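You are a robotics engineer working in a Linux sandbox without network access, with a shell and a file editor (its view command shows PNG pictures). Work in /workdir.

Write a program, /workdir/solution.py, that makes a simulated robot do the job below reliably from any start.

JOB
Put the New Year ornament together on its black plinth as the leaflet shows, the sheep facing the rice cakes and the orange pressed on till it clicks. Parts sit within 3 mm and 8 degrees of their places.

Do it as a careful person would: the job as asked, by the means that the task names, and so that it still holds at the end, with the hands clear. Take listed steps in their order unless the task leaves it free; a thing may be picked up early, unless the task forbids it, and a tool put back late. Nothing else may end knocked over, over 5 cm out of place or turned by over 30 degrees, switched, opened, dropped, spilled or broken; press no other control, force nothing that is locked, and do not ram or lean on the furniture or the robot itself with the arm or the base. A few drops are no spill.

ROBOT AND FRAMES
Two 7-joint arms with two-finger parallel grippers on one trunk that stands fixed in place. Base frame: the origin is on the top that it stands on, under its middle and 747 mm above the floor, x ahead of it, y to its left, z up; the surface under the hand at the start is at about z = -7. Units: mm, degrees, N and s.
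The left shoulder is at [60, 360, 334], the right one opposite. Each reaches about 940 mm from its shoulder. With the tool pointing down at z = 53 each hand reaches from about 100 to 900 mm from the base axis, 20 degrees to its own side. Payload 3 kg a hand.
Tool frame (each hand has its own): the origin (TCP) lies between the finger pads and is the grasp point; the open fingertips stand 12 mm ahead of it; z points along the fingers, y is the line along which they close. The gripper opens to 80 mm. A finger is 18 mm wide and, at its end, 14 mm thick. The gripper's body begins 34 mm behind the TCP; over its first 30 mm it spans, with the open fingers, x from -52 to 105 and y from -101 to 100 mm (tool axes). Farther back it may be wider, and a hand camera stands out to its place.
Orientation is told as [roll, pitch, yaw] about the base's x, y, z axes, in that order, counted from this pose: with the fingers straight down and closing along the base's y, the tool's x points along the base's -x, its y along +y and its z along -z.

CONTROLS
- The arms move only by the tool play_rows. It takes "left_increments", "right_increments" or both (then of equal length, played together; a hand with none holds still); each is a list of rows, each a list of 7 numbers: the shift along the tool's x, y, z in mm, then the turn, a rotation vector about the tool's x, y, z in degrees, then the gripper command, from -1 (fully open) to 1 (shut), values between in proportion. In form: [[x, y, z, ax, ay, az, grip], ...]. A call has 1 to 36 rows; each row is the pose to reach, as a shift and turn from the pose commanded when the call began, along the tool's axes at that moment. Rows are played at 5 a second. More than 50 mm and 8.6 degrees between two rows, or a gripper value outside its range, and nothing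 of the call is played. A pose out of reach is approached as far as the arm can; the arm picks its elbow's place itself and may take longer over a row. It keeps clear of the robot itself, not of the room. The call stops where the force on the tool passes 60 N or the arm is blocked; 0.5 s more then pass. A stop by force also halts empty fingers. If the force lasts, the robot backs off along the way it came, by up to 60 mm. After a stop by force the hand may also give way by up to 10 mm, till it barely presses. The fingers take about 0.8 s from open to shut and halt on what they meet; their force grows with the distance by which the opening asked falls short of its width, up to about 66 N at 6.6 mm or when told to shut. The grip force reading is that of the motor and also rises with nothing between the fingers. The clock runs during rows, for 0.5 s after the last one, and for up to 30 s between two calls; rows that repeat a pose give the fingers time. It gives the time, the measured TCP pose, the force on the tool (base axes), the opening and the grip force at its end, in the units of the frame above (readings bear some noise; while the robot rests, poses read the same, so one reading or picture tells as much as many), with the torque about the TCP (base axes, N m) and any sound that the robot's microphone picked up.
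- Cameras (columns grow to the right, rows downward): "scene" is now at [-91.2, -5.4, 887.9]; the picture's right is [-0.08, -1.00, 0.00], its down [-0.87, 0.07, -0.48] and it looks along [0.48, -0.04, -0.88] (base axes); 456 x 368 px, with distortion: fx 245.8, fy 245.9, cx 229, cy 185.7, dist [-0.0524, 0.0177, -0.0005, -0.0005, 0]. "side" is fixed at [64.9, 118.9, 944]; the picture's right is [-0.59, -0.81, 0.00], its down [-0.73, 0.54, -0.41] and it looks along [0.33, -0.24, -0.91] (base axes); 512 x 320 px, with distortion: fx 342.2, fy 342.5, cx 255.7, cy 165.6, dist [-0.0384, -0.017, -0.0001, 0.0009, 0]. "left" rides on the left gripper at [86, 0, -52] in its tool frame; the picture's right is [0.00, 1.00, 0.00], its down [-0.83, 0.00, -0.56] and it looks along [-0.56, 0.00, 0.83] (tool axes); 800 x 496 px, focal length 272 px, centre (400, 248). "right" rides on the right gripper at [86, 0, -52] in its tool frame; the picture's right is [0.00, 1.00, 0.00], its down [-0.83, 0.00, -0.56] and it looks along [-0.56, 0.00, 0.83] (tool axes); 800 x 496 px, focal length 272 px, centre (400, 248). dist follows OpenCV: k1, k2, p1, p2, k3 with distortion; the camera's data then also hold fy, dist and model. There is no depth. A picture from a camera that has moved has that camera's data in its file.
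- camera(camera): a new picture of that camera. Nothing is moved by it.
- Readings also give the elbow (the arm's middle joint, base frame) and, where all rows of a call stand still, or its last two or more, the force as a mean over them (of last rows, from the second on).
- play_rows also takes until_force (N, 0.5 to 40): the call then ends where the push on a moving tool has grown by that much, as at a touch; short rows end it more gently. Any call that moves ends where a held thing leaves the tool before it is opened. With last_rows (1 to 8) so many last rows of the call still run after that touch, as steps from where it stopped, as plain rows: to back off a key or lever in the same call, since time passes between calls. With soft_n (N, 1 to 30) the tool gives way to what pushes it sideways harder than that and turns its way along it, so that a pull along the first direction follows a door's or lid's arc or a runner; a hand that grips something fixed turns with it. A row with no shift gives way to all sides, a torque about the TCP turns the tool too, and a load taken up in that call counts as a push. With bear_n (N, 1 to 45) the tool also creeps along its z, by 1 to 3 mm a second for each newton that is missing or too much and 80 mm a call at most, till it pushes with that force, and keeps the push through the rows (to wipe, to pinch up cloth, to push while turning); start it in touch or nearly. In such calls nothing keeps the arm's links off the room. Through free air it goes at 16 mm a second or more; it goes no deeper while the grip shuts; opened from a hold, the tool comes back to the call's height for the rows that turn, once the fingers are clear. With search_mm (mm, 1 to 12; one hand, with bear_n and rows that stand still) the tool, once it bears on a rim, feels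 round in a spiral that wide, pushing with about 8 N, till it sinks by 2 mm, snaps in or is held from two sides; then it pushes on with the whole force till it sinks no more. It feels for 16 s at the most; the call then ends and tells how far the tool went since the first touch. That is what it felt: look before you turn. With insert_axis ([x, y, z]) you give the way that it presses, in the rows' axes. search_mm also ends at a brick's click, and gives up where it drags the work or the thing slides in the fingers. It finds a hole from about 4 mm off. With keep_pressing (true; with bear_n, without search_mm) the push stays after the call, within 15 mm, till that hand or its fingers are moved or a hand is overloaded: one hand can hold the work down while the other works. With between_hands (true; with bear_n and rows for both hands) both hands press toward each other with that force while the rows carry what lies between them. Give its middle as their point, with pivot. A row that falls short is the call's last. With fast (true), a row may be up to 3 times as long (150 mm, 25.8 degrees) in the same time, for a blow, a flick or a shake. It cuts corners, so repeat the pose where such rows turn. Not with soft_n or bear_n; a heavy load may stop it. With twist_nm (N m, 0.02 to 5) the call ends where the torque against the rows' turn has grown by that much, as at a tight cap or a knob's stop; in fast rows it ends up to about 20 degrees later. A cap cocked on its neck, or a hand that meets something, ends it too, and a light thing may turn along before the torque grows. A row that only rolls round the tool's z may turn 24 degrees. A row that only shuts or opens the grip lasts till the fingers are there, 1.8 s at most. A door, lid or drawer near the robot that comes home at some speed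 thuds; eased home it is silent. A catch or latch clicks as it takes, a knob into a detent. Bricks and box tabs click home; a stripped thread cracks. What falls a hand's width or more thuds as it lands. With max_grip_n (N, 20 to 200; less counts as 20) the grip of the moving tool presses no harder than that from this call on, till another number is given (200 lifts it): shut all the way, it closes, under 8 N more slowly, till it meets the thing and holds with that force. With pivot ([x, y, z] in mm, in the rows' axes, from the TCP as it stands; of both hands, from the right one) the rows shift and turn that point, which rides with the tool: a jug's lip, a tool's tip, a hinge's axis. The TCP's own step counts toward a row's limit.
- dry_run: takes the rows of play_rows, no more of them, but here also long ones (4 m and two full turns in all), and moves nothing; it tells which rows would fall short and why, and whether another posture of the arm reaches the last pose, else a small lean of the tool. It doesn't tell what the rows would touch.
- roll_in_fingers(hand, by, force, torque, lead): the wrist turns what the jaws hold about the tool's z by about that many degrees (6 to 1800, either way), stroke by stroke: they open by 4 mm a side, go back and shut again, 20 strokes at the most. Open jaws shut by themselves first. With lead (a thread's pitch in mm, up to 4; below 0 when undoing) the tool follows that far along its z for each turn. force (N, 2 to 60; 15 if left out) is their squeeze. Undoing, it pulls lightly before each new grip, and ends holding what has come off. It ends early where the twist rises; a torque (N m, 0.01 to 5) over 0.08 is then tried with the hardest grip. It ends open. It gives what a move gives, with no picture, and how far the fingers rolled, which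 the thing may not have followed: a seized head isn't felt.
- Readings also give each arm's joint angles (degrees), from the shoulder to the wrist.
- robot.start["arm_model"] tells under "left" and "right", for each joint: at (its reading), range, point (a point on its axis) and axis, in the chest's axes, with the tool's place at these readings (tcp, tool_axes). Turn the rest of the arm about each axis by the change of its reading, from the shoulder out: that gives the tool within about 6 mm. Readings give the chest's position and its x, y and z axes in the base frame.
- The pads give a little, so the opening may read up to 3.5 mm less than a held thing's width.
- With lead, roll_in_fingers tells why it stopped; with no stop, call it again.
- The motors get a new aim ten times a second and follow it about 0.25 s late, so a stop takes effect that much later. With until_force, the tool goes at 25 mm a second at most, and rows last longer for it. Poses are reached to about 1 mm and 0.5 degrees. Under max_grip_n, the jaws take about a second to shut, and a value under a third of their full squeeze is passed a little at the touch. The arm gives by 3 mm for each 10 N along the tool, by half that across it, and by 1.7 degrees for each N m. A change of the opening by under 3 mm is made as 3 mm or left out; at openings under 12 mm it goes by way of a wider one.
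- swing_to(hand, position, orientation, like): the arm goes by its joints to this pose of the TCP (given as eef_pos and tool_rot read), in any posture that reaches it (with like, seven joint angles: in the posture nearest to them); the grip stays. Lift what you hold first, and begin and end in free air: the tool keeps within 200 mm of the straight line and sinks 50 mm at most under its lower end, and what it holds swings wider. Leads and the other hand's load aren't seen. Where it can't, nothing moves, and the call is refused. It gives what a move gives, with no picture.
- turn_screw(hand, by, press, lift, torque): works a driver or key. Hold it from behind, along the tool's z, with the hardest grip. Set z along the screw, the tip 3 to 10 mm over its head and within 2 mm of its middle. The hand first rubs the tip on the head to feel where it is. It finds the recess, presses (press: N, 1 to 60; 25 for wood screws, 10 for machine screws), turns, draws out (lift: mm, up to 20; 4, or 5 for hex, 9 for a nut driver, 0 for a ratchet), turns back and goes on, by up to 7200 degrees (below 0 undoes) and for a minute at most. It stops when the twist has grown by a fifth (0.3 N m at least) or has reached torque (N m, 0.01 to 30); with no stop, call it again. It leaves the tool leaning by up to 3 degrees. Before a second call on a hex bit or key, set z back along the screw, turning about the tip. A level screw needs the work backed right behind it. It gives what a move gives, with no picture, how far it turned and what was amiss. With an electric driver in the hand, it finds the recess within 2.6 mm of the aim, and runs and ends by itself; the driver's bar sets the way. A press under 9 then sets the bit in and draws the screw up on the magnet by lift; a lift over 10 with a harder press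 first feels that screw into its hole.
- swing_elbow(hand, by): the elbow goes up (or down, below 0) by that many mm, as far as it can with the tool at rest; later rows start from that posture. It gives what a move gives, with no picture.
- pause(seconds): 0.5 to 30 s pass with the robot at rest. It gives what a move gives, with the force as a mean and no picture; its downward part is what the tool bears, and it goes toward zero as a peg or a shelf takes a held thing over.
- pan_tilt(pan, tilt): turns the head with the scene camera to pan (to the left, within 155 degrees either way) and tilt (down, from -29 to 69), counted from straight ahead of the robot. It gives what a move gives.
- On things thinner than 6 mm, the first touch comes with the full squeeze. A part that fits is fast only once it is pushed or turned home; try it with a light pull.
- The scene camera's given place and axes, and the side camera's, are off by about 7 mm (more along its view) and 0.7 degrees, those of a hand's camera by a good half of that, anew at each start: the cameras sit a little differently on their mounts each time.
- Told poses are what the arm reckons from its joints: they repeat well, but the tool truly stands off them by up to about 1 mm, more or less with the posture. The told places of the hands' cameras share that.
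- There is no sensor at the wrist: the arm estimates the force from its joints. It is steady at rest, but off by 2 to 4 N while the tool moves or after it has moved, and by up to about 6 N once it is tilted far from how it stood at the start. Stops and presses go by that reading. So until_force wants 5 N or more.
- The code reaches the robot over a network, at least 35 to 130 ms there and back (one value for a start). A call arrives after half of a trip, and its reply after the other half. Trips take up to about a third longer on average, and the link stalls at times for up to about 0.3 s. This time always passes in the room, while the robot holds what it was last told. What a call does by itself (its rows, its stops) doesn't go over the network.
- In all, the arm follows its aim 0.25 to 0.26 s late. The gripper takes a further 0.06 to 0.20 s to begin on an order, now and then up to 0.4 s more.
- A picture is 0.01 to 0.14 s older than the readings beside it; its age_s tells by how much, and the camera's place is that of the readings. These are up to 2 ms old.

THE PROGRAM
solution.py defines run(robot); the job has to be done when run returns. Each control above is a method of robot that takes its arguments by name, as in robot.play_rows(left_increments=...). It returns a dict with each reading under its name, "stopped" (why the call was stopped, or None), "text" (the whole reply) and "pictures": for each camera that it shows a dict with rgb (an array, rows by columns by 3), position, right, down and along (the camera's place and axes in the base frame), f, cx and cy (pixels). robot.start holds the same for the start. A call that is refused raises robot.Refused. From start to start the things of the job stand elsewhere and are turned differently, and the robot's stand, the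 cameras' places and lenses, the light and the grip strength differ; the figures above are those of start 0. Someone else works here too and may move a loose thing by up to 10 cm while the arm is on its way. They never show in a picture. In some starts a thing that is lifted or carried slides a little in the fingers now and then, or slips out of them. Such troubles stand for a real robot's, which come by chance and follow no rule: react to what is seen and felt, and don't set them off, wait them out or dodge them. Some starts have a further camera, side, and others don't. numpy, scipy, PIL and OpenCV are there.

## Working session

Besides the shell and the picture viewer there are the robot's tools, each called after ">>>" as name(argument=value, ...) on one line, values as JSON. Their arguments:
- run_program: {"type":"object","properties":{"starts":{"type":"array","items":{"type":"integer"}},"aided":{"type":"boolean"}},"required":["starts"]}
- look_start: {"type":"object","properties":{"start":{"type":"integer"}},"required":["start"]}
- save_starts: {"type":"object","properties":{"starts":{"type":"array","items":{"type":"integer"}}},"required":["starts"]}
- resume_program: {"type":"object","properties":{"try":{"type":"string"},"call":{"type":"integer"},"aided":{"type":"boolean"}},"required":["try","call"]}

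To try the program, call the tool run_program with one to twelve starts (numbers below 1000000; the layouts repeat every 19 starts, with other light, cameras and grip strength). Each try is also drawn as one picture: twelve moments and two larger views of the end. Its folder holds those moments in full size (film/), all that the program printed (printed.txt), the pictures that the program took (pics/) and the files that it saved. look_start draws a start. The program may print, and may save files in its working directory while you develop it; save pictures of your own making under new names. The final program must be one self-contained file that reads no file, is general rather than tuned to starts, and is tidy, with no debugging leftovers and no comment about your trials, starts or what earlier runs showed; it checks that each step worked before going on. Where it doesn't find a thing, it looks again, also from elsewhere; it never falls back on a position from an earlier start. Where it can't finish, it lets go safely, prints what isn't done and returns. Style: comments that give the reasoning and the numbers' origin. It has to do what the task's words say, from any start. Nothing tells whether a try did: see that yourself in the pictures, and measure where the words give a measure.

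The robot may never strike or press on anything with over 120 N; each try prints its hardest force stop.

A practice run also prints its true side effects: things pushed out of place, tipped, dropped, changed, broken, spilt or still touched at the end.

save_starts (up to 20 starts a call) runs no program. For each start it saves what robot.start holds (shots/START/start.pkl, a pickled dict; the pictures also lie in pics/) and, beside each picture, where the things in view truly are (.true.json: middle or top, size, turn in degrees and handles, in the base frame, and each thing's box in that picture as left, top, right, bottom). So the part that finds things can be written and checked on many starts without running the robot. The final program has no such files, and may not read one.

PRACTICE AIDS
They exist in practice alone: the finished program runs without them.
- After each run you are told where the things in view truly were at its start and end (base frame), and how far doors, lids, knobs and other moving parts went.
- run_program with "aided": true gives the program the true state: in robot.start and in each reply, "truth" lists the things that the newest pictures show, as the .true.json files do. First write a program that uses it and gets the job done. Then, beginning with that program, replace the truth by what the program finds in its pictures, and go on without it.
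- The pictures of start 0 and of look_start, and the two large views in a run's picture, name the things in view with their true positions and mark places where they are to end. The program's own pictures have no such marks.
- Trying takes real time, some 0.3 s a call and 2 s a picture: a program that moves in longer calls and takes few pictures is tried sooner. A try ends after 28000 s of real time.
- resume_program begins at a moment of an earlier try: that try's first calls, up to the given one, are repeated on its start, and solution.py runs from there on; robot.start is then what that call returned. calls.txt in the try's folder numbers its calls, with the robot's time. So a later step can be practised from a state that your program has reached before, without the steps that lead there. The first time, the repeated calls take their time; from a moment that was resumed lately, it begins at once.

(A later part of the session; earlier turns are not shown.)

View /workdir/v/a.png

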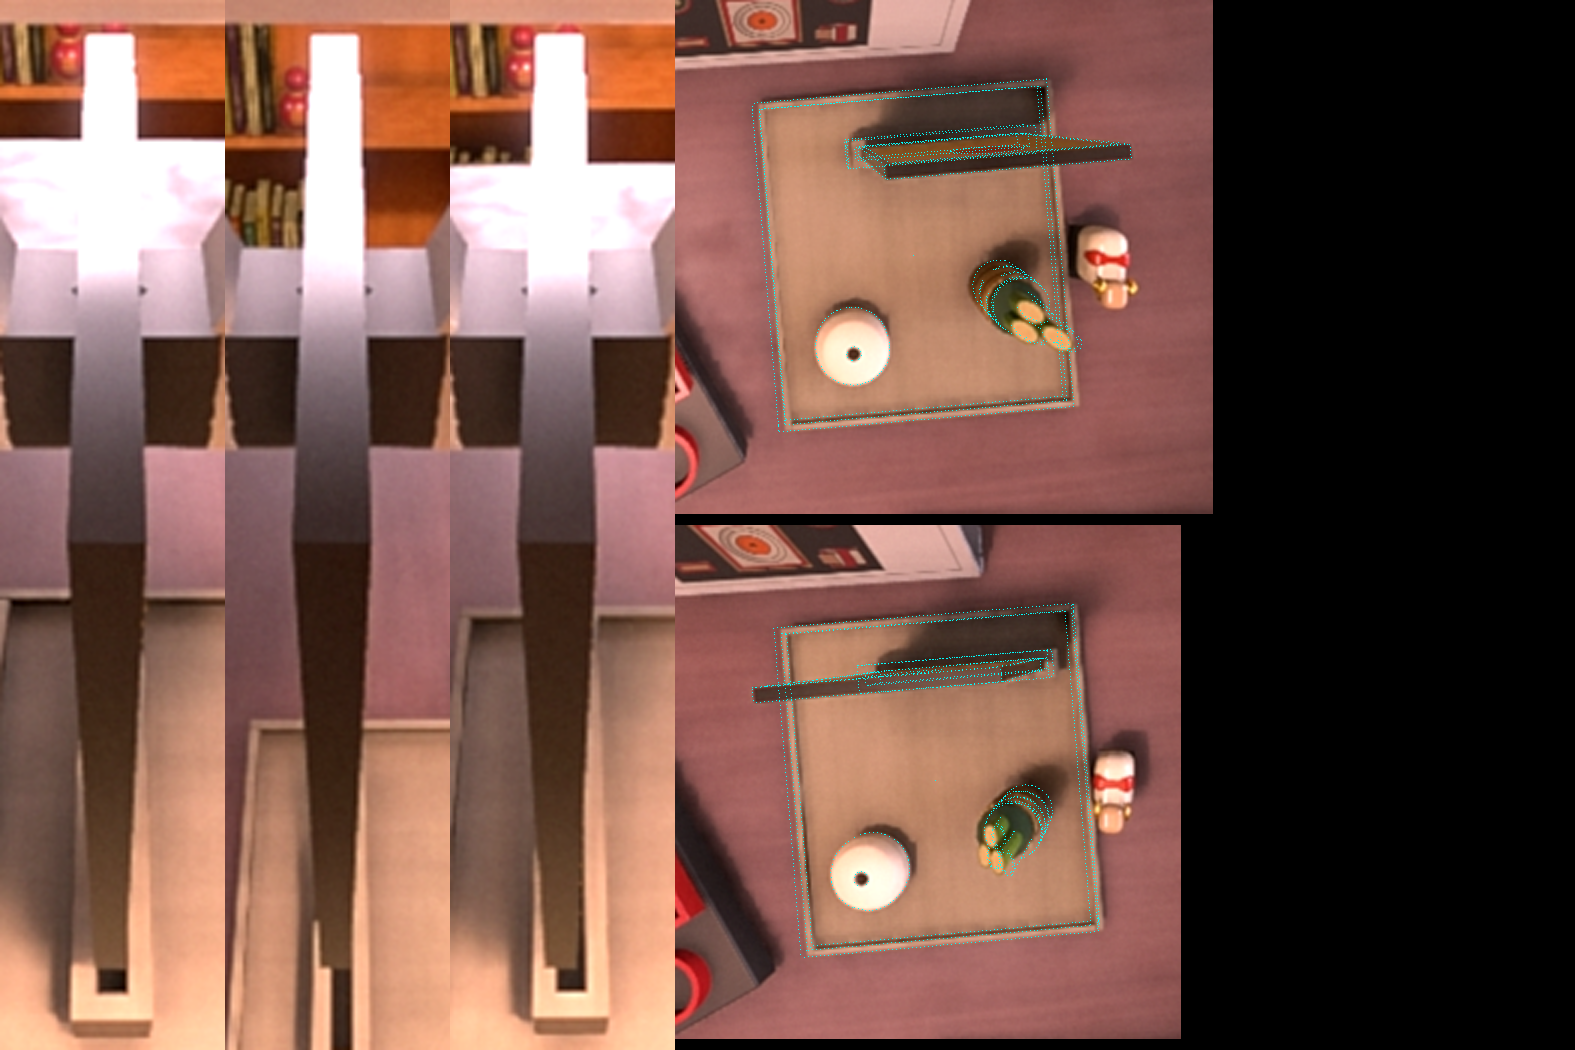

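```bash
cd /workdir && wc -l src/*.py dev/*.py && cat src/10_geometry.py src/20_kit.py
```

```text
   171 src/10_geometry.py
    90 src/20_kit.py
   235 src/30_arm.py
   283 src/40_vision.py
   135 src/45_scene.py
   220 src/50_plan.py
   442 src/60_job.py
   115 dev/boot.py
    67 dev/collect.py
    14 dev/crops.py
     7 dev/data.py
    22 dev/g1.py
     8 dev/g2.py
    29 dev/k1.py
    78 dev/lib.py
    36 dev/lib0.py
    59 dev/m_parts.py
    37 dev/m_plinth.py
     8 dev/mont.py
    15 dev/rect.py
    22 dev/sets.py
    14 dev/show.py
    86 dev/trace.py
    19 dev/x_dry.py
  2212 total
import collections
import functools
import heapq
import itertools
import re

import cv2
import numpy as np
from scipy.spatial import ConvexHull, cKDTree
from scipy.spatial.transform import Rotation


# ---------------------------------------------------------------- geometry
# A pose is a 4 x 4 matrix; lengths are in mm and angles in degrees.

def frame(shift=(0, 0, 0), turn=(0, 0, 0)):
    """The pose with this origin and this rotation vector."""
    pose = np.eye(4)
    pose[:3, :3] = Rotation.from_rotvec(turn, degrees=True).as_matrix()
    pose[:3, 3] = shift
    return pose


def spin(angle):
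    return frame(turn=(0, 0, angle))


def raised(pose, height):
    return frame((0, 0, height)) @ pose


def backed(pose, way):
    """A tool's pose drawn back along its fingers."""
    return pose @ frame((0, 0, -way))


def carry(pose, points):
    return np.asarray(points, float) @ pose[:3, :3].T + pose[:3, 3]


def turn_of(pose):
    return Rotation.from_matrix(pose[:3, :3]).as_rotvec(degrees=True)


def heading(pose):
    return np.degrees(np.arctan2(pose[1, 0], pose[0, 0]))


def angle_between(a, b):
    return np.degrees(np.arctan2(np.linalg.norm(np.cross(a, b)), np.dot(a, b)))


def turn_between(a, b):
    """The shortest rotation vector that takes direction a to direction b."""
    axis = np.cross(a, b)
    return axis / max(norm(axis), 1e-9) * angle_between(a, b)


def apart(a, b):
    """How many mm and how many degrees lie between two poses."""
    return norm(a[:3, 3] - b[:3, 3]), norm(turn_of(inv(a) @ b))


def wrap(angle):
    return (angle + 180) % 360 - 180


inv, norm = np.linalg.inv, np.linalg.norm
UP = np.array([0., 0., 1.])
DOWN = np.diag([-1., 1., -1., 1.])  # the tool's axes at roll = pitch = yaw = 0


def box(x, y, z):
    """Corners of a box; each side is a (from, to) pair, or one number for that much either way."""
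    return np.array(list(itertools.product(*[(-a, a) if np.isscalar(a) else a for a in (x, y, z)])), float)


def lathe(profile, at=(0, 0), sides=24):
    """Points of the solid that a list of (radius, height) sweeps round an upright axis."""
    a = np.arange(sides) * 2 * np.pi / sides
    return np.vstack([np.c_[at[0] + r * np.cos(a), at[1] + r * np.sin(a), np.full(sides, z)] for r, z in profile])


def lump(centre, radii, power):
    """Points of a rounded box: a ball at power 1, boxier towards 0."""
    ball = lathe([(np.cos(a), np.sin(a)) for a in np.radians([-75, -45, -15, 15, 45, 75])], sides=12)
    ball = carry(spin(15), ball)
    return centre + radii * np.sign(ball) * np.abs(ball) ** power


def walls(at, inner, thick, z):
    """The four walls round a rectangular opening with these half sizes."""
    (a, b), shift = inner, (*at, 0)
    return [p + shift for s in (-1, 1) for p in (box(a + thick, (s * b, s * (b + thick)), z),
                                                 box((s * a, s * (a + thick)), b, z))]


def ring(at, inner, outer, z, sides=24):
    points = lathe([(r, h) for r in (inner, outer) for h in z], at, sides).reshape(4, sides, 3)
    return [points[:, [k - 1, k]].reshape(-1, 3) for k in range(sides)]


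# The range of each paint in three measures that light and camera change little: the logarithms of
# red / green, of green / blue, and of the brightness against the picture's white.
PAINTS = {'any': ((-9, 0.15, 9), (-9, 0.25, 9), (-9, -0.5, 9)),  # least, typical, most; typical is a table top
          'red': ((0.55, 1.0, 9), (-9, 0.15, 0.55), (-9, -0.7, 9)),
          'orange': ((0.33, 0.5, 0.85), (0.48, 0.9, 9), (-1.0, -0.2, 9)),
          'gold': ((0.03, 0.2, 0.33), (0.45, 0.7, 9), (-0.9, -0.25, 9)),
          'green': ((-9, -0.2, -0.09), (0.3, 0.7, 9), (-9, -0.7, 9)),
          'pine': ((-9, -0.15, -0.05), (0.1, 0.35, 9), (-9, -0.95, -0.3)),
          'cream': ((-0.12, 0.02, 0.15), (0.12, 0.25, 0.45), (-0.25, 0.15, 9)),
          'white': ((-0.15, 0, 0.1), (-0.15, 0.04, 0.17), (-0.05, 0.15, 9)),
          'paper': ((-0.15, 0, 0.1), (-0.15, 0.04, 0.14), (-0.6, 0, 9)),
          'black': ((-0.05, 0.1, 0.22), (-0.1, 0.08, 0.3), (-9, -1.15, -0.75)),
          'dark': ((-9, 0.1, 9), (-9, 0.2, 9), (-9, -1.2, -0.6)),
          'wood': ((0.04, 0.15, 0.3), (0.13, 0.3, 0.65), (-1.2, -0.3, 0.35)),
          'grey': ((0, 0.08, 0.16), (0.08, 0.18, 0.32), (-1.1, -0.4, 0.1))}


class Shape:
    """A solid made of painted convex pieces; it serves both for seeing and for keeping clear."""

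    def __init__(self, pieces, scale=1.0):
        self.paints = np.array([list(PAINTS).index(paint) for paint, _ in pieces])
        self.pieces = [np.asarray(points, float) * scale for _, points in pieces]
        planes, edges, triangles = [], [], []
        for k, points in enumerate(self.pieces):
            hull = ConvexHull(points)
            faces = hull.equations
            planes.append(faces[np.unique(faces.round(4), axis=0, return_index=True)[1]])
            triangles.append(points[hull.simplices])
            for corner in range(3):
                other = hull.neighbors[:, corner]
                real = (other > np.arange(len(faces))) & ((faces[:, :3] * faces[other, :3]).sum(1) < 1 - 1e-6)
                ends = points[np.delete(hull.simplices[real], corner, 1)].reshape(-1, 6)
                edges.append(np.c_[ends, faces[real], faces[other[real]], np.full(len(ends), k)])
        self.first = np.cumsum([0] + [len(p) for p in planes[:-1]])
        self.planes = np.vstack(planes).astype(np.float32)
        self.edges = np.vstack(edges)  # two ends, the two planes that meet there, the piece
        self.triangles = np.vstack(triangles)
        self.corners = np.unique(self.triangles.reshape(-1, 3), axis=0)
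        self.middle = (self.corners.min(0) + self.corners.max(0)) / 2
        self.radius = norm(self.corners - self.middle, axis=1).max()

    def distance(self, points):
        """Signed distance of points from the solid (a little too small off its corners)."""
        heights = points.astype(np.float32) @ self.planes[:, :3].T + self.planes[:, 3]
        return np.maximum.reduceat(heights, self.first, axis=1).min(1)

    def cast(self, origin, rays):
        """For each ray, how many of its lengths away it meets the solid (or inf), the piece and the face."""
        slope = rays.astype(np.float32) @ self.planes[:, :3].T
        slope[slope == 0] = 1e-9
        reach = -(self.planes[:, :3] @ origin.astype(np.float32) + self.planes[:, 3]) / slope
        inward = np.where(slope < 0, reach, 0)
        enter = np.maximum.reduceat(inward, self.first, axis=1)
        leave = np.minimum.reduceat(np.where(slope > 0, reach, np.inf), self.first, axis=1)
        enter[(enter >= leave) | (enter <= 0)] = np.inf
        nearest = enter.min(1)
        return nearest, enter.argmin(1), (inward == nearest[:, None]).argmax(1)

    def cloud(self):
        """Points all over the surface, the closer together the smaller the thing."""
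        points, spacing = [], np.clip(self.radius / 30, 1.2, 12)
        for a, b, c in self.triangles:
            n = int(max(norm(a - b), norm(b - c), norm(c - a)) / spacing * 1.5) + 1
            i, j = np.triu_indices(n + 1)
            points.append(a + np.outer(i / n, b - a) + np.outer(1 - j / n, c - a))
        points = np.vstack(points)
        return points[np.unique(np.round(points / spacing), axis=0, return_index=True)[1]]


# ---------------------------------------------------------------- the kit
# Sizes are those of the kit at full size, measured in pictures from many sides; all its parts share one
# scale, which is measured at each start. A model stands on z = 0 with its front to -y, as in the leaflet.

def cane(x, y, height):
    """A bamboo cane and its slanted cut, which faces the front."""
    stem, cut = lathe([(5.2, 30), (5.2, height)], (x, y), 12), lathe([(4.2, height - 1), (4.2, height + 0.1)], (x, y), 12)
    for points in stem[12:], cut:
        points[:, 2] += 1.28 * (points[:, 1] - y)
    return [('green', stem), ('cream', cut)]


def cake(radius, height):
    profile = [(radius - 4, 0), (radius, 5), (radius, height - 8), (radius - 3.5, height - 2.6), (radius * 0.44, height)]
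    return [('white', lathe(profile, sides=32)), ('dark', lathe([(4.2, -0.05), (4.2, height + 0.05)], sides=16))]


def board(half, height):
    """A board 6 mm thick, chamfered at its foot."""
    return np.vstack([box(half, 3, (1.8, height)), box(half - 1.8, 1.2, (0, 1.8))])


def disc(profile, at):
    """A lathed piece whose axis runs from front to back."""
    return lathe(profile, sides=16)[:, [0, 2, 1]] + at


def painted(paint, pieces):
    return [(paint, piece) for piece in pieces]


SLAB, STAND, PEG = 20, 52, 104  # heights of the plinth's top, of its offering stand and of the peg
FLOOR = 6  # and of a tray's floor
MODELS = {
    'plinth': [('black', box(108.7, 64, (0, SLAB))),
               *painted('red', walls((0, 54), (50.3, 3.3), 4.15, (SLAB, 31.8))),
               *painted('red', ring((-83, 26), 16.25, 19.75, (SLAB, 29)) + ring((83, 26), 16.25, 19.75, (SLAB, 29))),
               *painted('red', walls((-78, -40), (14.2, 3.3), 4.15, (SLAB, 31.8))),
               *painted('red', walls((78, -40), (16.3, 11.3), 3.15, (SLAB, 26.8))),
               *[(paint, box(half, (-12 - half, -12 + half), z)) for paint, half, z in (
                   ('wood', 24, (SLAB, 48.4)), ('wood', 39.2, (48.4, STAND - 0.1)), ('red', 35.85, (50, STAND)),
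                   ('white', 31.1, (50, STAND + 0.1)))],
               ('wood', lathe([(3.95, STAND), (3.95, PEG - 1.5), (2.9, PEG)], (0, -12), 16))],
    'screen': [('black', board(50, 115)), ('gold', box(47.2, 3.05, (3, 112))),
               ('red', disc([(16.2, -3.1), (16.2, 3.1)], (0, 0, 90.5)))],
    'bamboo': [('wood', lathe([(16, 0), (16, 34)])), ('pine', lathe([(15.2, 34), (15.6, 36), (9, 41)])),
               *[('dark', lathe([(16.2, z - 0.6), (16.2, z + 0.6)])) for z in (14.5, 26.5)],
               *cane(0, 6, 73.8), *cane(-5.2, -3, 59.9), *cane(5.2, -3, 59.9)],
    'large cake': cake(28, 23),
    'small cake': cake(22, 19),
    'orange': [('orange', lathe([(10, 0), (15, 6), (15, 16.2), (7.7, 24)])),
               ('pine', lathe([(3, 23), (3, 24.1)], sides=12))],
    'sign': [('wood', board(14, 64))],
    'sheep': [('black', box(15.7, 10.7, (0, 8))), ('white', lump((1.2, 0, 20.7), (16.7, 11.3, 11.1), 0.49)),
              ('wood', lump((-16.4, 0, 31.8), (8.2, 7.2, 7.9), 0.6)), ('red', lump((1.3, 0, 25.1), (3.7, 10.6, 6.9), 0.13)),
              *[('gold', disc([(4.2, -1.5), (5.2, 0), (4.2, 1.5)], (-12, y, 35.2))) for y in (-8.5, 8.5)]],
    'tray': painted('grey', [box(86, 96, (0, FLOOR)), *walls((0, 0), (86, 96), 4, (0, 11))]),
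    # The leaflet is an A3 sheet on an easel, of the same size with any kit.
    'leaflet': [('paper', np.array([[x, y, z] for x in (-210, 210) for y, z in ((-96, 5), (-94, 5), (52, 263), (54, 263))]))],
    'easel': [('paper', np.array([[x, y, z] for x in (-210, 210) for y, z in ((-98, 0), (-98, 7), (50, 266), (56, 266), (96, 0))]))]}
RACKS = {'screen': (20, 65, FLOOR), 'sign': (40, 50, FLOOR)}  # where on their trays these two stand
RACK_DEPTH = 18
for part, half in ('screen', 51), ('sign', 15):
    MODELS[part + ' tray'] = MODELS['tray'] + painted('grey', walls(RACKS[part][:2], (half, 3.8), 4.3, (FLOOR, FLOOR + RACK_DEPTH)))

# The ways that a loose part can lie, as rotation vectors; the first is upright.
ON_SIDE = [(0, 90, 0), (0, -90, 0), (90, 0, 0), (-90, 0, 0)]
RESTS = {'screen': [(0, 0, 0), (90, 0, 0)], 'sign': [(0, 0, 0), (90, 0, 0)],
         'large cake': [(0, tilt, 0) for tilt in (0, 90, 180)], 'small cake': [(0, tilt, 0) for tilt in (0, 90, 180)],
         'orange': [(0, tilt, 0) for tilt in (0, 50, 90, 137, 180)],  # the flats of its profile
         'bamboo': [(0, 0, 0), *ON_SIDE],
         'sheep': [(0, 0, 0), *ON_SIDE, (0, 165, 0)]}
ROUND = ('large cake', 'small cake', 'orange')

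# The leaflet's steps: the part, its seat on the plinth, and how far over the seat its socket or the peg begins.
Step = collections.namedtuple('Step', 'name seat depth')
STEPS = [Step('screen', (0, 54, SLAB), 12), Step('bamboo', (-83, 26, SLAB), 9), Step('bamboo', (83, 26, SLAB), 9),
         Step('large cake', (0, -12, STAND), PEG - STAND), Step('small cake', (0, -12, 75), PEG - 75),
         Step('orange', (0, -12, 94), PEG - 94), Step('sign', (-78, -40, SLAB), 12), Step('sheep', (78, -40, SLAB), 7)]

# Where a part may be pinched: a point between the pads, the yaws of the hand (0 closes from front to back),
# and a cost for a hold that is less sure. The pads always meet a part squarely, or they would squeeze it out.
PINCHES = {'screen': [((0, 0, 100), (0, 180), 0)],
           'sign': [((0, 0, 53), (0, 180), 0), ((0, 0, 53), (90, 270), 0.5)],
           'bamboo': [((0, 0, 52), range(0, 360, 60), 0), ((0, 0, 52), range(30, 360, 60), 0.3),
                      ((0, 0, 24), range(0, 360, 15), 0.1)],
           'large cake': [((0, 0, 11), [0], 0)], 'small cake': [((0, 0, 9), [0], 0)], 'orange': [((0, 0, 12), [0], 0)],
           'sheep': [((2, 0, 23), (0, 180), 0), ((0, 0, 27), (90, 270), 0.5)]}
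```

```bash
cd /workdir && cat src/30_arm.py
```

```text
# ---------------------------------------------------------------- the arms

SIDE = {'left': 1, 'right': -1}
OPEN = 80.0
ROW_MM, ROW_DEGREES = 40.0, 8.0  # a little under the limits of play_rows

# The hand in the tool frame, from the robot's description and from pictures taken by the other hand.
HAND = Shape([
    ('white', np.vstack([box(19, 100, (-34, -35)), box(23, 104, (-45, -46)), box(32, 104, (-95, -128))])),
    ('black', box((-53, -25), 17, (-84, -43))),  # the small box opposite the camera
    ('black', np.array([[x, y, z] for x, z in ((73, -62), (96, -46), (116, -70), (95, -88), (30, -102), (30, -86))
                        for y in (-15, 15)])),  # the camera on its stalk
    ('white', lathe([(46, -105), (46, -200)], sides=12)),  # the last link
    ('white', box(28, (0, 92), (-160, -112)))])  # and the buttons on it
CAMERA, SIGHT = np.array([86., 0, -52]), np.array([-0.56, 0, 0.83])  # where its camera sits and looks
# One finger, with its pad's face at y = 0.
FINGER = Shape([('black', box(9, (0, 14), (-7, 12))),
                ('white', np.vstack([box(9.5, (5, 14.5), (-6, -7)), box(11, (4, 26.5), (-22, -35))]))])
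# The arms' bases with their plates, and the head's pole, as seen in the pictures.
TRUNK = Shape([('white', lathe([(92, 0), (75, 420)], (60, y), 12)) for y in (360, -360)]
              + [('dark', box((-60, 162), (y - 97, y + 97), (-5, 8))) for y in (360, -360)]
              + [('dark', lathe([(60, 0), (40, 600)], (-20, 0), 12))])


def finger_frames(gap):
    return [spin(a) @ frame((0, gap / 2, 0)) for a in (0, 180)]


def tool_pose(position, yaw=0.0, lean=(0, 0, 0)):
    """The tool pointing down, turned by yaw and then leant by a level rotation vector."""
    return frame(position, lean) @ spin(yaw) @ DOWN


def unfold(pose):
    """The inverse of tool_pose, as one vector: position, yaw, lean."""
    lean = turn_between(-UP, pose[:3, 2])
    return np.r_[pose[:3, 3], heading(frame(turn=-lean) @ pose @ DOWN), lean]


def line(start, goal, extra_turn=0, step=ROW_MM, bow=0.0):
    """Poses from start to goal, a row apart. Lean and yaw change apart, so the hand never leans more
    than at one of the ends; extra_turn (+-360) takes the yaw the long way round, and bow bends the
    middle of the way forward."""
    a = unfold(start)
    change = unfold(goal) - a
    change[3] = wrap(change[3]) + extra_turn
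    rows = int(max((norm(change[:3]) + 3 * bow) / step, (abs(change[3]) + norm(change[4:])) / ROW_DEGREES)) + 1
    shares = np.arange(1, rows + 1) / rows
    steps = a + np.outer(shares, change)
    steps[:, 0] += bow * np.sin(np.pi * shares)
    poses = np.tile(np.eye(4), (rows, 1, 1))
    turns = Rotation.from_rotvec(steps[:, 4:], degrees=True) * Rotation.from_euler('z', steps[:, 3], degrees=True)
    poses[:, :3, :3], poses[:, :3, 3] = turns.as_matrix() @ DOWN[:3, :3], steps[:, :3]
    return list(poses)


class Kinematics:
    """One arm's joints, from robot.start['arm_model']."""

    def __init__(self, start, side):
        model, chest = start['arm_model'][side], np.eye(4)
        chest[:3, :3], chest[:3, 3] = np.transpose(start['chest axes']), start['chest position']
        self.rest, self.limits = np.array(model['at']), np.array(model['range']).T
        self.points = carry(chest, model['point'])
        self.axes = np.array(model['axis']) @ chest[:3, :3].T
        self.axes /= norm(self.axes, axis=1)[:, None]
        self.cross = np.cross(np.eye(3), self.axes[:, None])
        tool = frame(model['tcp'])
        tool[:3, :3] = Rotation.from_matrix(np.transpose(model['tool_axes'])).as_matrix()
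        self.tool = chest @ tool

    def forward(self, joints):
        """The tool's pose, and a point on each joint's axis and its direction."""
        a = np.radians(joints - self.rest)[:, None, None]
        moves = np.tile(np.eye(4), (7, 1, 1))
        moves[:, :3, :3] += np.sin(a) * self.cross + (1 - np.cos(a)) * self.cross @ self.cross
        moves[:, :3, 3] = self.points - np.einsum('kij,kj->ki', moves[:, :3, :3], self.points)
        for k in range(1, 7):
            moves[k] = moves[k - 1] @ moves[k]
        points = np.einsum('kij,kj->ki', moves[:, :3, :3], self.points) + moves[:, :3, 3]
        return moves[6] @ self.tool, points, np.einsum('kij,kj->ki', moves[:, :3, :3], self.axes)

    def follow(self, joints, poses, margin=3.0):
        """The joint angles along a path, or None where they near a limit or the wrist would flip.
        Like the robot's own controller it takes the smallest joint step each time."""
        track, joints = [], np.array(joints, float)
        low = np.minimum(self.limits[0] + margin, joints - 0.5)
        high = np.maximum(self.limits[1] - margin, joints + 0.5)
        for goal in poses:
            before = joints.copy()
            for _ in range(3):
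                pose, points, axes = self.forward(joints)
                miss = goal[:3, :3] @ pose[:3, :3].T
                error = np.r_[(goal[:3, 3] - pose[:3, 3]) / 1000, (miss - miss.T)[[2, 0, 1], [1, 2, 0]] / 2]
                if norm(error) < 1e-3:
                    break
                jacobian = np.vstack([np.cross(axes, pose[:3, 3] - points).T / 1000, axes.T])
                joints = joints + np.degrees(jacobian.T @ np.linalg.solve(jacobian @ jacobian.T + 1e-6 * np.eye(6), error))
            if np.abs(joints - before).max() > 24 or (joints < low).any() or (joints > high).any():
                return None
            track.append(joints)
        return track

    def balls(self, joints):
        """Centres and radii of balls that cover the links from the elbow to the wrist."""
        tool, points, axes = self.forward(joints)
        elbow, wrist, across = points[3], points[5], axes[5]
        along = axes[4] * np.sign(axes[4] @ (wrist - elbow))
        motor = points[6] - 115 * tool[:3, 2]
        centres = [elbow, wrist - 300 * along, wrist - 210 * along, wrist, motor]
        centres += [wrist - back * along + side * across for back in (0, 70, 140) for side in (-78, 78)]
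        return np.array(centres), np.array([115, 70, 70, 62, 62, 55, 55, 42, 42, 42, 42])


class Room:
    """What the arm has to keep clear of: the table's plane and points on everything else."""

    def __init__(self, table, clouds):
        self.table, self.points = table, np.vstack([TRUNK.cloud, *clouds])
        self.tree, self.things = cKDTree(self.points), cKDTree(self.points[len(TRUNK.cloud):])

    def hand_clearance(self, pose, gap):
        """Distances of the hand's body and of its fingers from the room."""
        local = carry(inv(pose), self.points[self.tree.query_ball_point(carry(pose, (0, 0, -80)), 175)])
        local = local[(np.abs(local - (30, 0, -95)) < (115, 135, 135)).all(1)]
        body = carry(pose, HAND.corners)[:, 2].min() - self.table
        if len(local):
            body = min(body, HAND.distance(local).min())
        fingers = np.inf
        near = local[(np.abs(local - (0, 0, -10)) < (30, 85, 45)).all(1)]
        for finger in finger_frames(gap):
            fingers = min(fingers, carry(pose @ finger, FINGER.corners)[:, 2].min() - self.table)
            if len(near):
                fingers = min(fingers, FINGER.distance(carry(inv(finger), near)).min())
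        return body, fingers

    def part_clearance(self, pose, shape):
        near = self.points[self.tree.query_ball_point(carry(pose, shape.middle), shape.radius + 25)]
        return shape.distance(carry(inv(pose), near)).min(initial=carry(pose, shape.corners)[:, 2].min() - self.table)

    def arm_clearance(self, centres, radii):
        """The balls are roomy and the robot guards itself, so they may reach 30 mm into its trunk."""
        things = np.minimum(self.things.query(centres, distance_upper_bound=200)[0], centres[:, 2] - self.table)
        return (np.minimum(things, TRUNK.distance(centres) + 30) - radii).min()


class Trouble(Exception):
    """A step didn't go as meant; it is tried again from how things are then."""


class Arm:
    """One arm and its hand: where they are, and the calls that move them."""

    def __init__(self, robot, side):
        self.robot, self.side, self.model = robot, side, Kinematics(robot.start, side)
        self.shoulder = self.model.points[1]
        self.opening = OPEN
        self.held = None  # a Thing, with its pose in the tool's frame as last seen
        self.taken = None  # and that pose as the fingers took it, or as it lay after a slide
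        self.clicked = False
        self.mount_error = np.eye(4)  # how its camera truly sits, counted from its told pose
        self.note(robot.start)

    def note(self, reply):
        self.reply = reply
        self.pose = frame(reply[self.side + '_eef_pos'])
        self.pose[:3, :3] = Rotation.from_euler('xyz', reply[self.side + '_tool_rot'], degrees=True).as_matrix()
        self.pose = self.pose @ DOWN
        self.joints = np.array(reply[self.side + '_joint angles'])
        self.gap = reply[self.side + '_finger_gap']
        self.clicked |= bool(re.search('heard:.*(snap|click)', reply.get('text') or ''))
        if self.held and (self.gap < 2 or 'left the tool' in (reply['stopped'] or '')):
            name, self.held = self.held.name, None
            raise Trouble(f'the {name} slipped out of the fingers')

    def rows(self, poses):
        """Rows count from the measured pose, so that each call makes up for what the last fell short."""
        steps = [inv(self.pose) @ pose for pose in poses]
        grip = 1 - 2 * self.opening / OPEN
        return {self.side + '_increments': [[*map(float, step[:3, 3]), *map(float, turn_of(step)), grip] for step in steps]}

    def play(self, poses, **options):
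        """One call; returns why it stopped early, or None."""
        self.note(self.robot.play_rows(**self.rows(poses), **options))
        return self.reply['stopped']

    def travel(self, *legs):
        """Go through free air, halting after each leg so that no corner is cut."""
        for leg in legs:
            for k in range(0, len(leg), 20):  # 20 rows turn by less than half a turn
                stopped = self.play(leg[k:k + 20])
                way, turn = apart(self.pose, leg[k:k + 20][-1])
                if stopped or way > 8 or turn > 4:
                    raise Trouble(f'the {self.side} arm did not get through ({stopped or "out of reach"})')

    def move(self, goal, step=ROW_MM):
        self.travel(line(self.pose, goal, step=step))

    def place(self, goal):
        """A move ends up to 1 mm off, and the sockets have half that for play; so make up for it."""
        for _ in range(3):
            self.move(goal, 10)
            if apart(self.pose, goal)[0] < 0.3:
                break

    def feel(self, goal, force=8.0, step=2.0):
        """Go straight to the goal, or till the hand meets something; returns how far it fell short.
        A stop comes 0.25 s late, which at 2 mm a row adds some 8 N."""
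        self.play(line(self.pose, goal, step=max(step, apart(self.pose, goal)[0] / 35))[:36], until_force=force)
        return apart(self.pose, goal)[0]

    def search(self, width):
        """Bear down and feel round for the opening."""
        self.play([self.pose] * 2, bear_n=10, search_mm=width, insert_axis=(-self.pose[2, :3]).tolist())

    def grip(self, opening):
        self.opening = min(opening, OPEN)
        self.play([self.pose] * 2)

    def look(self):
        return View(self.robot.camera(camera=self.side)['pictures'][self.side], self)

    def posture(self, bearing, yaw=0.0, elbow=0.0):
        """Joints that hold the hand about 400 mm up, well over the leaflet, pointing down with this yaw
        and at this bearing from the shoulder."""
        mirror = -SIDE[self.side]
        return np.array([mirror * (bearing - elbow * 0.8), -30, mirror * elbow, 137, 0, 73, mirror * (bearing - yaw)], float)

    def swing(self, joints):
        pose = self.model.forward(joints)[0]
        angles = Rotation.from_matrix((pose @ DOWN)[:3, :3]).as_euler('xyz', degrees=True)
        self.note(self.robot.swing_to(hand=self.side, position=pose[:3, 3].tolist(), orientation=angles.tolist(),
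                                      like=joints.tolist()))
```

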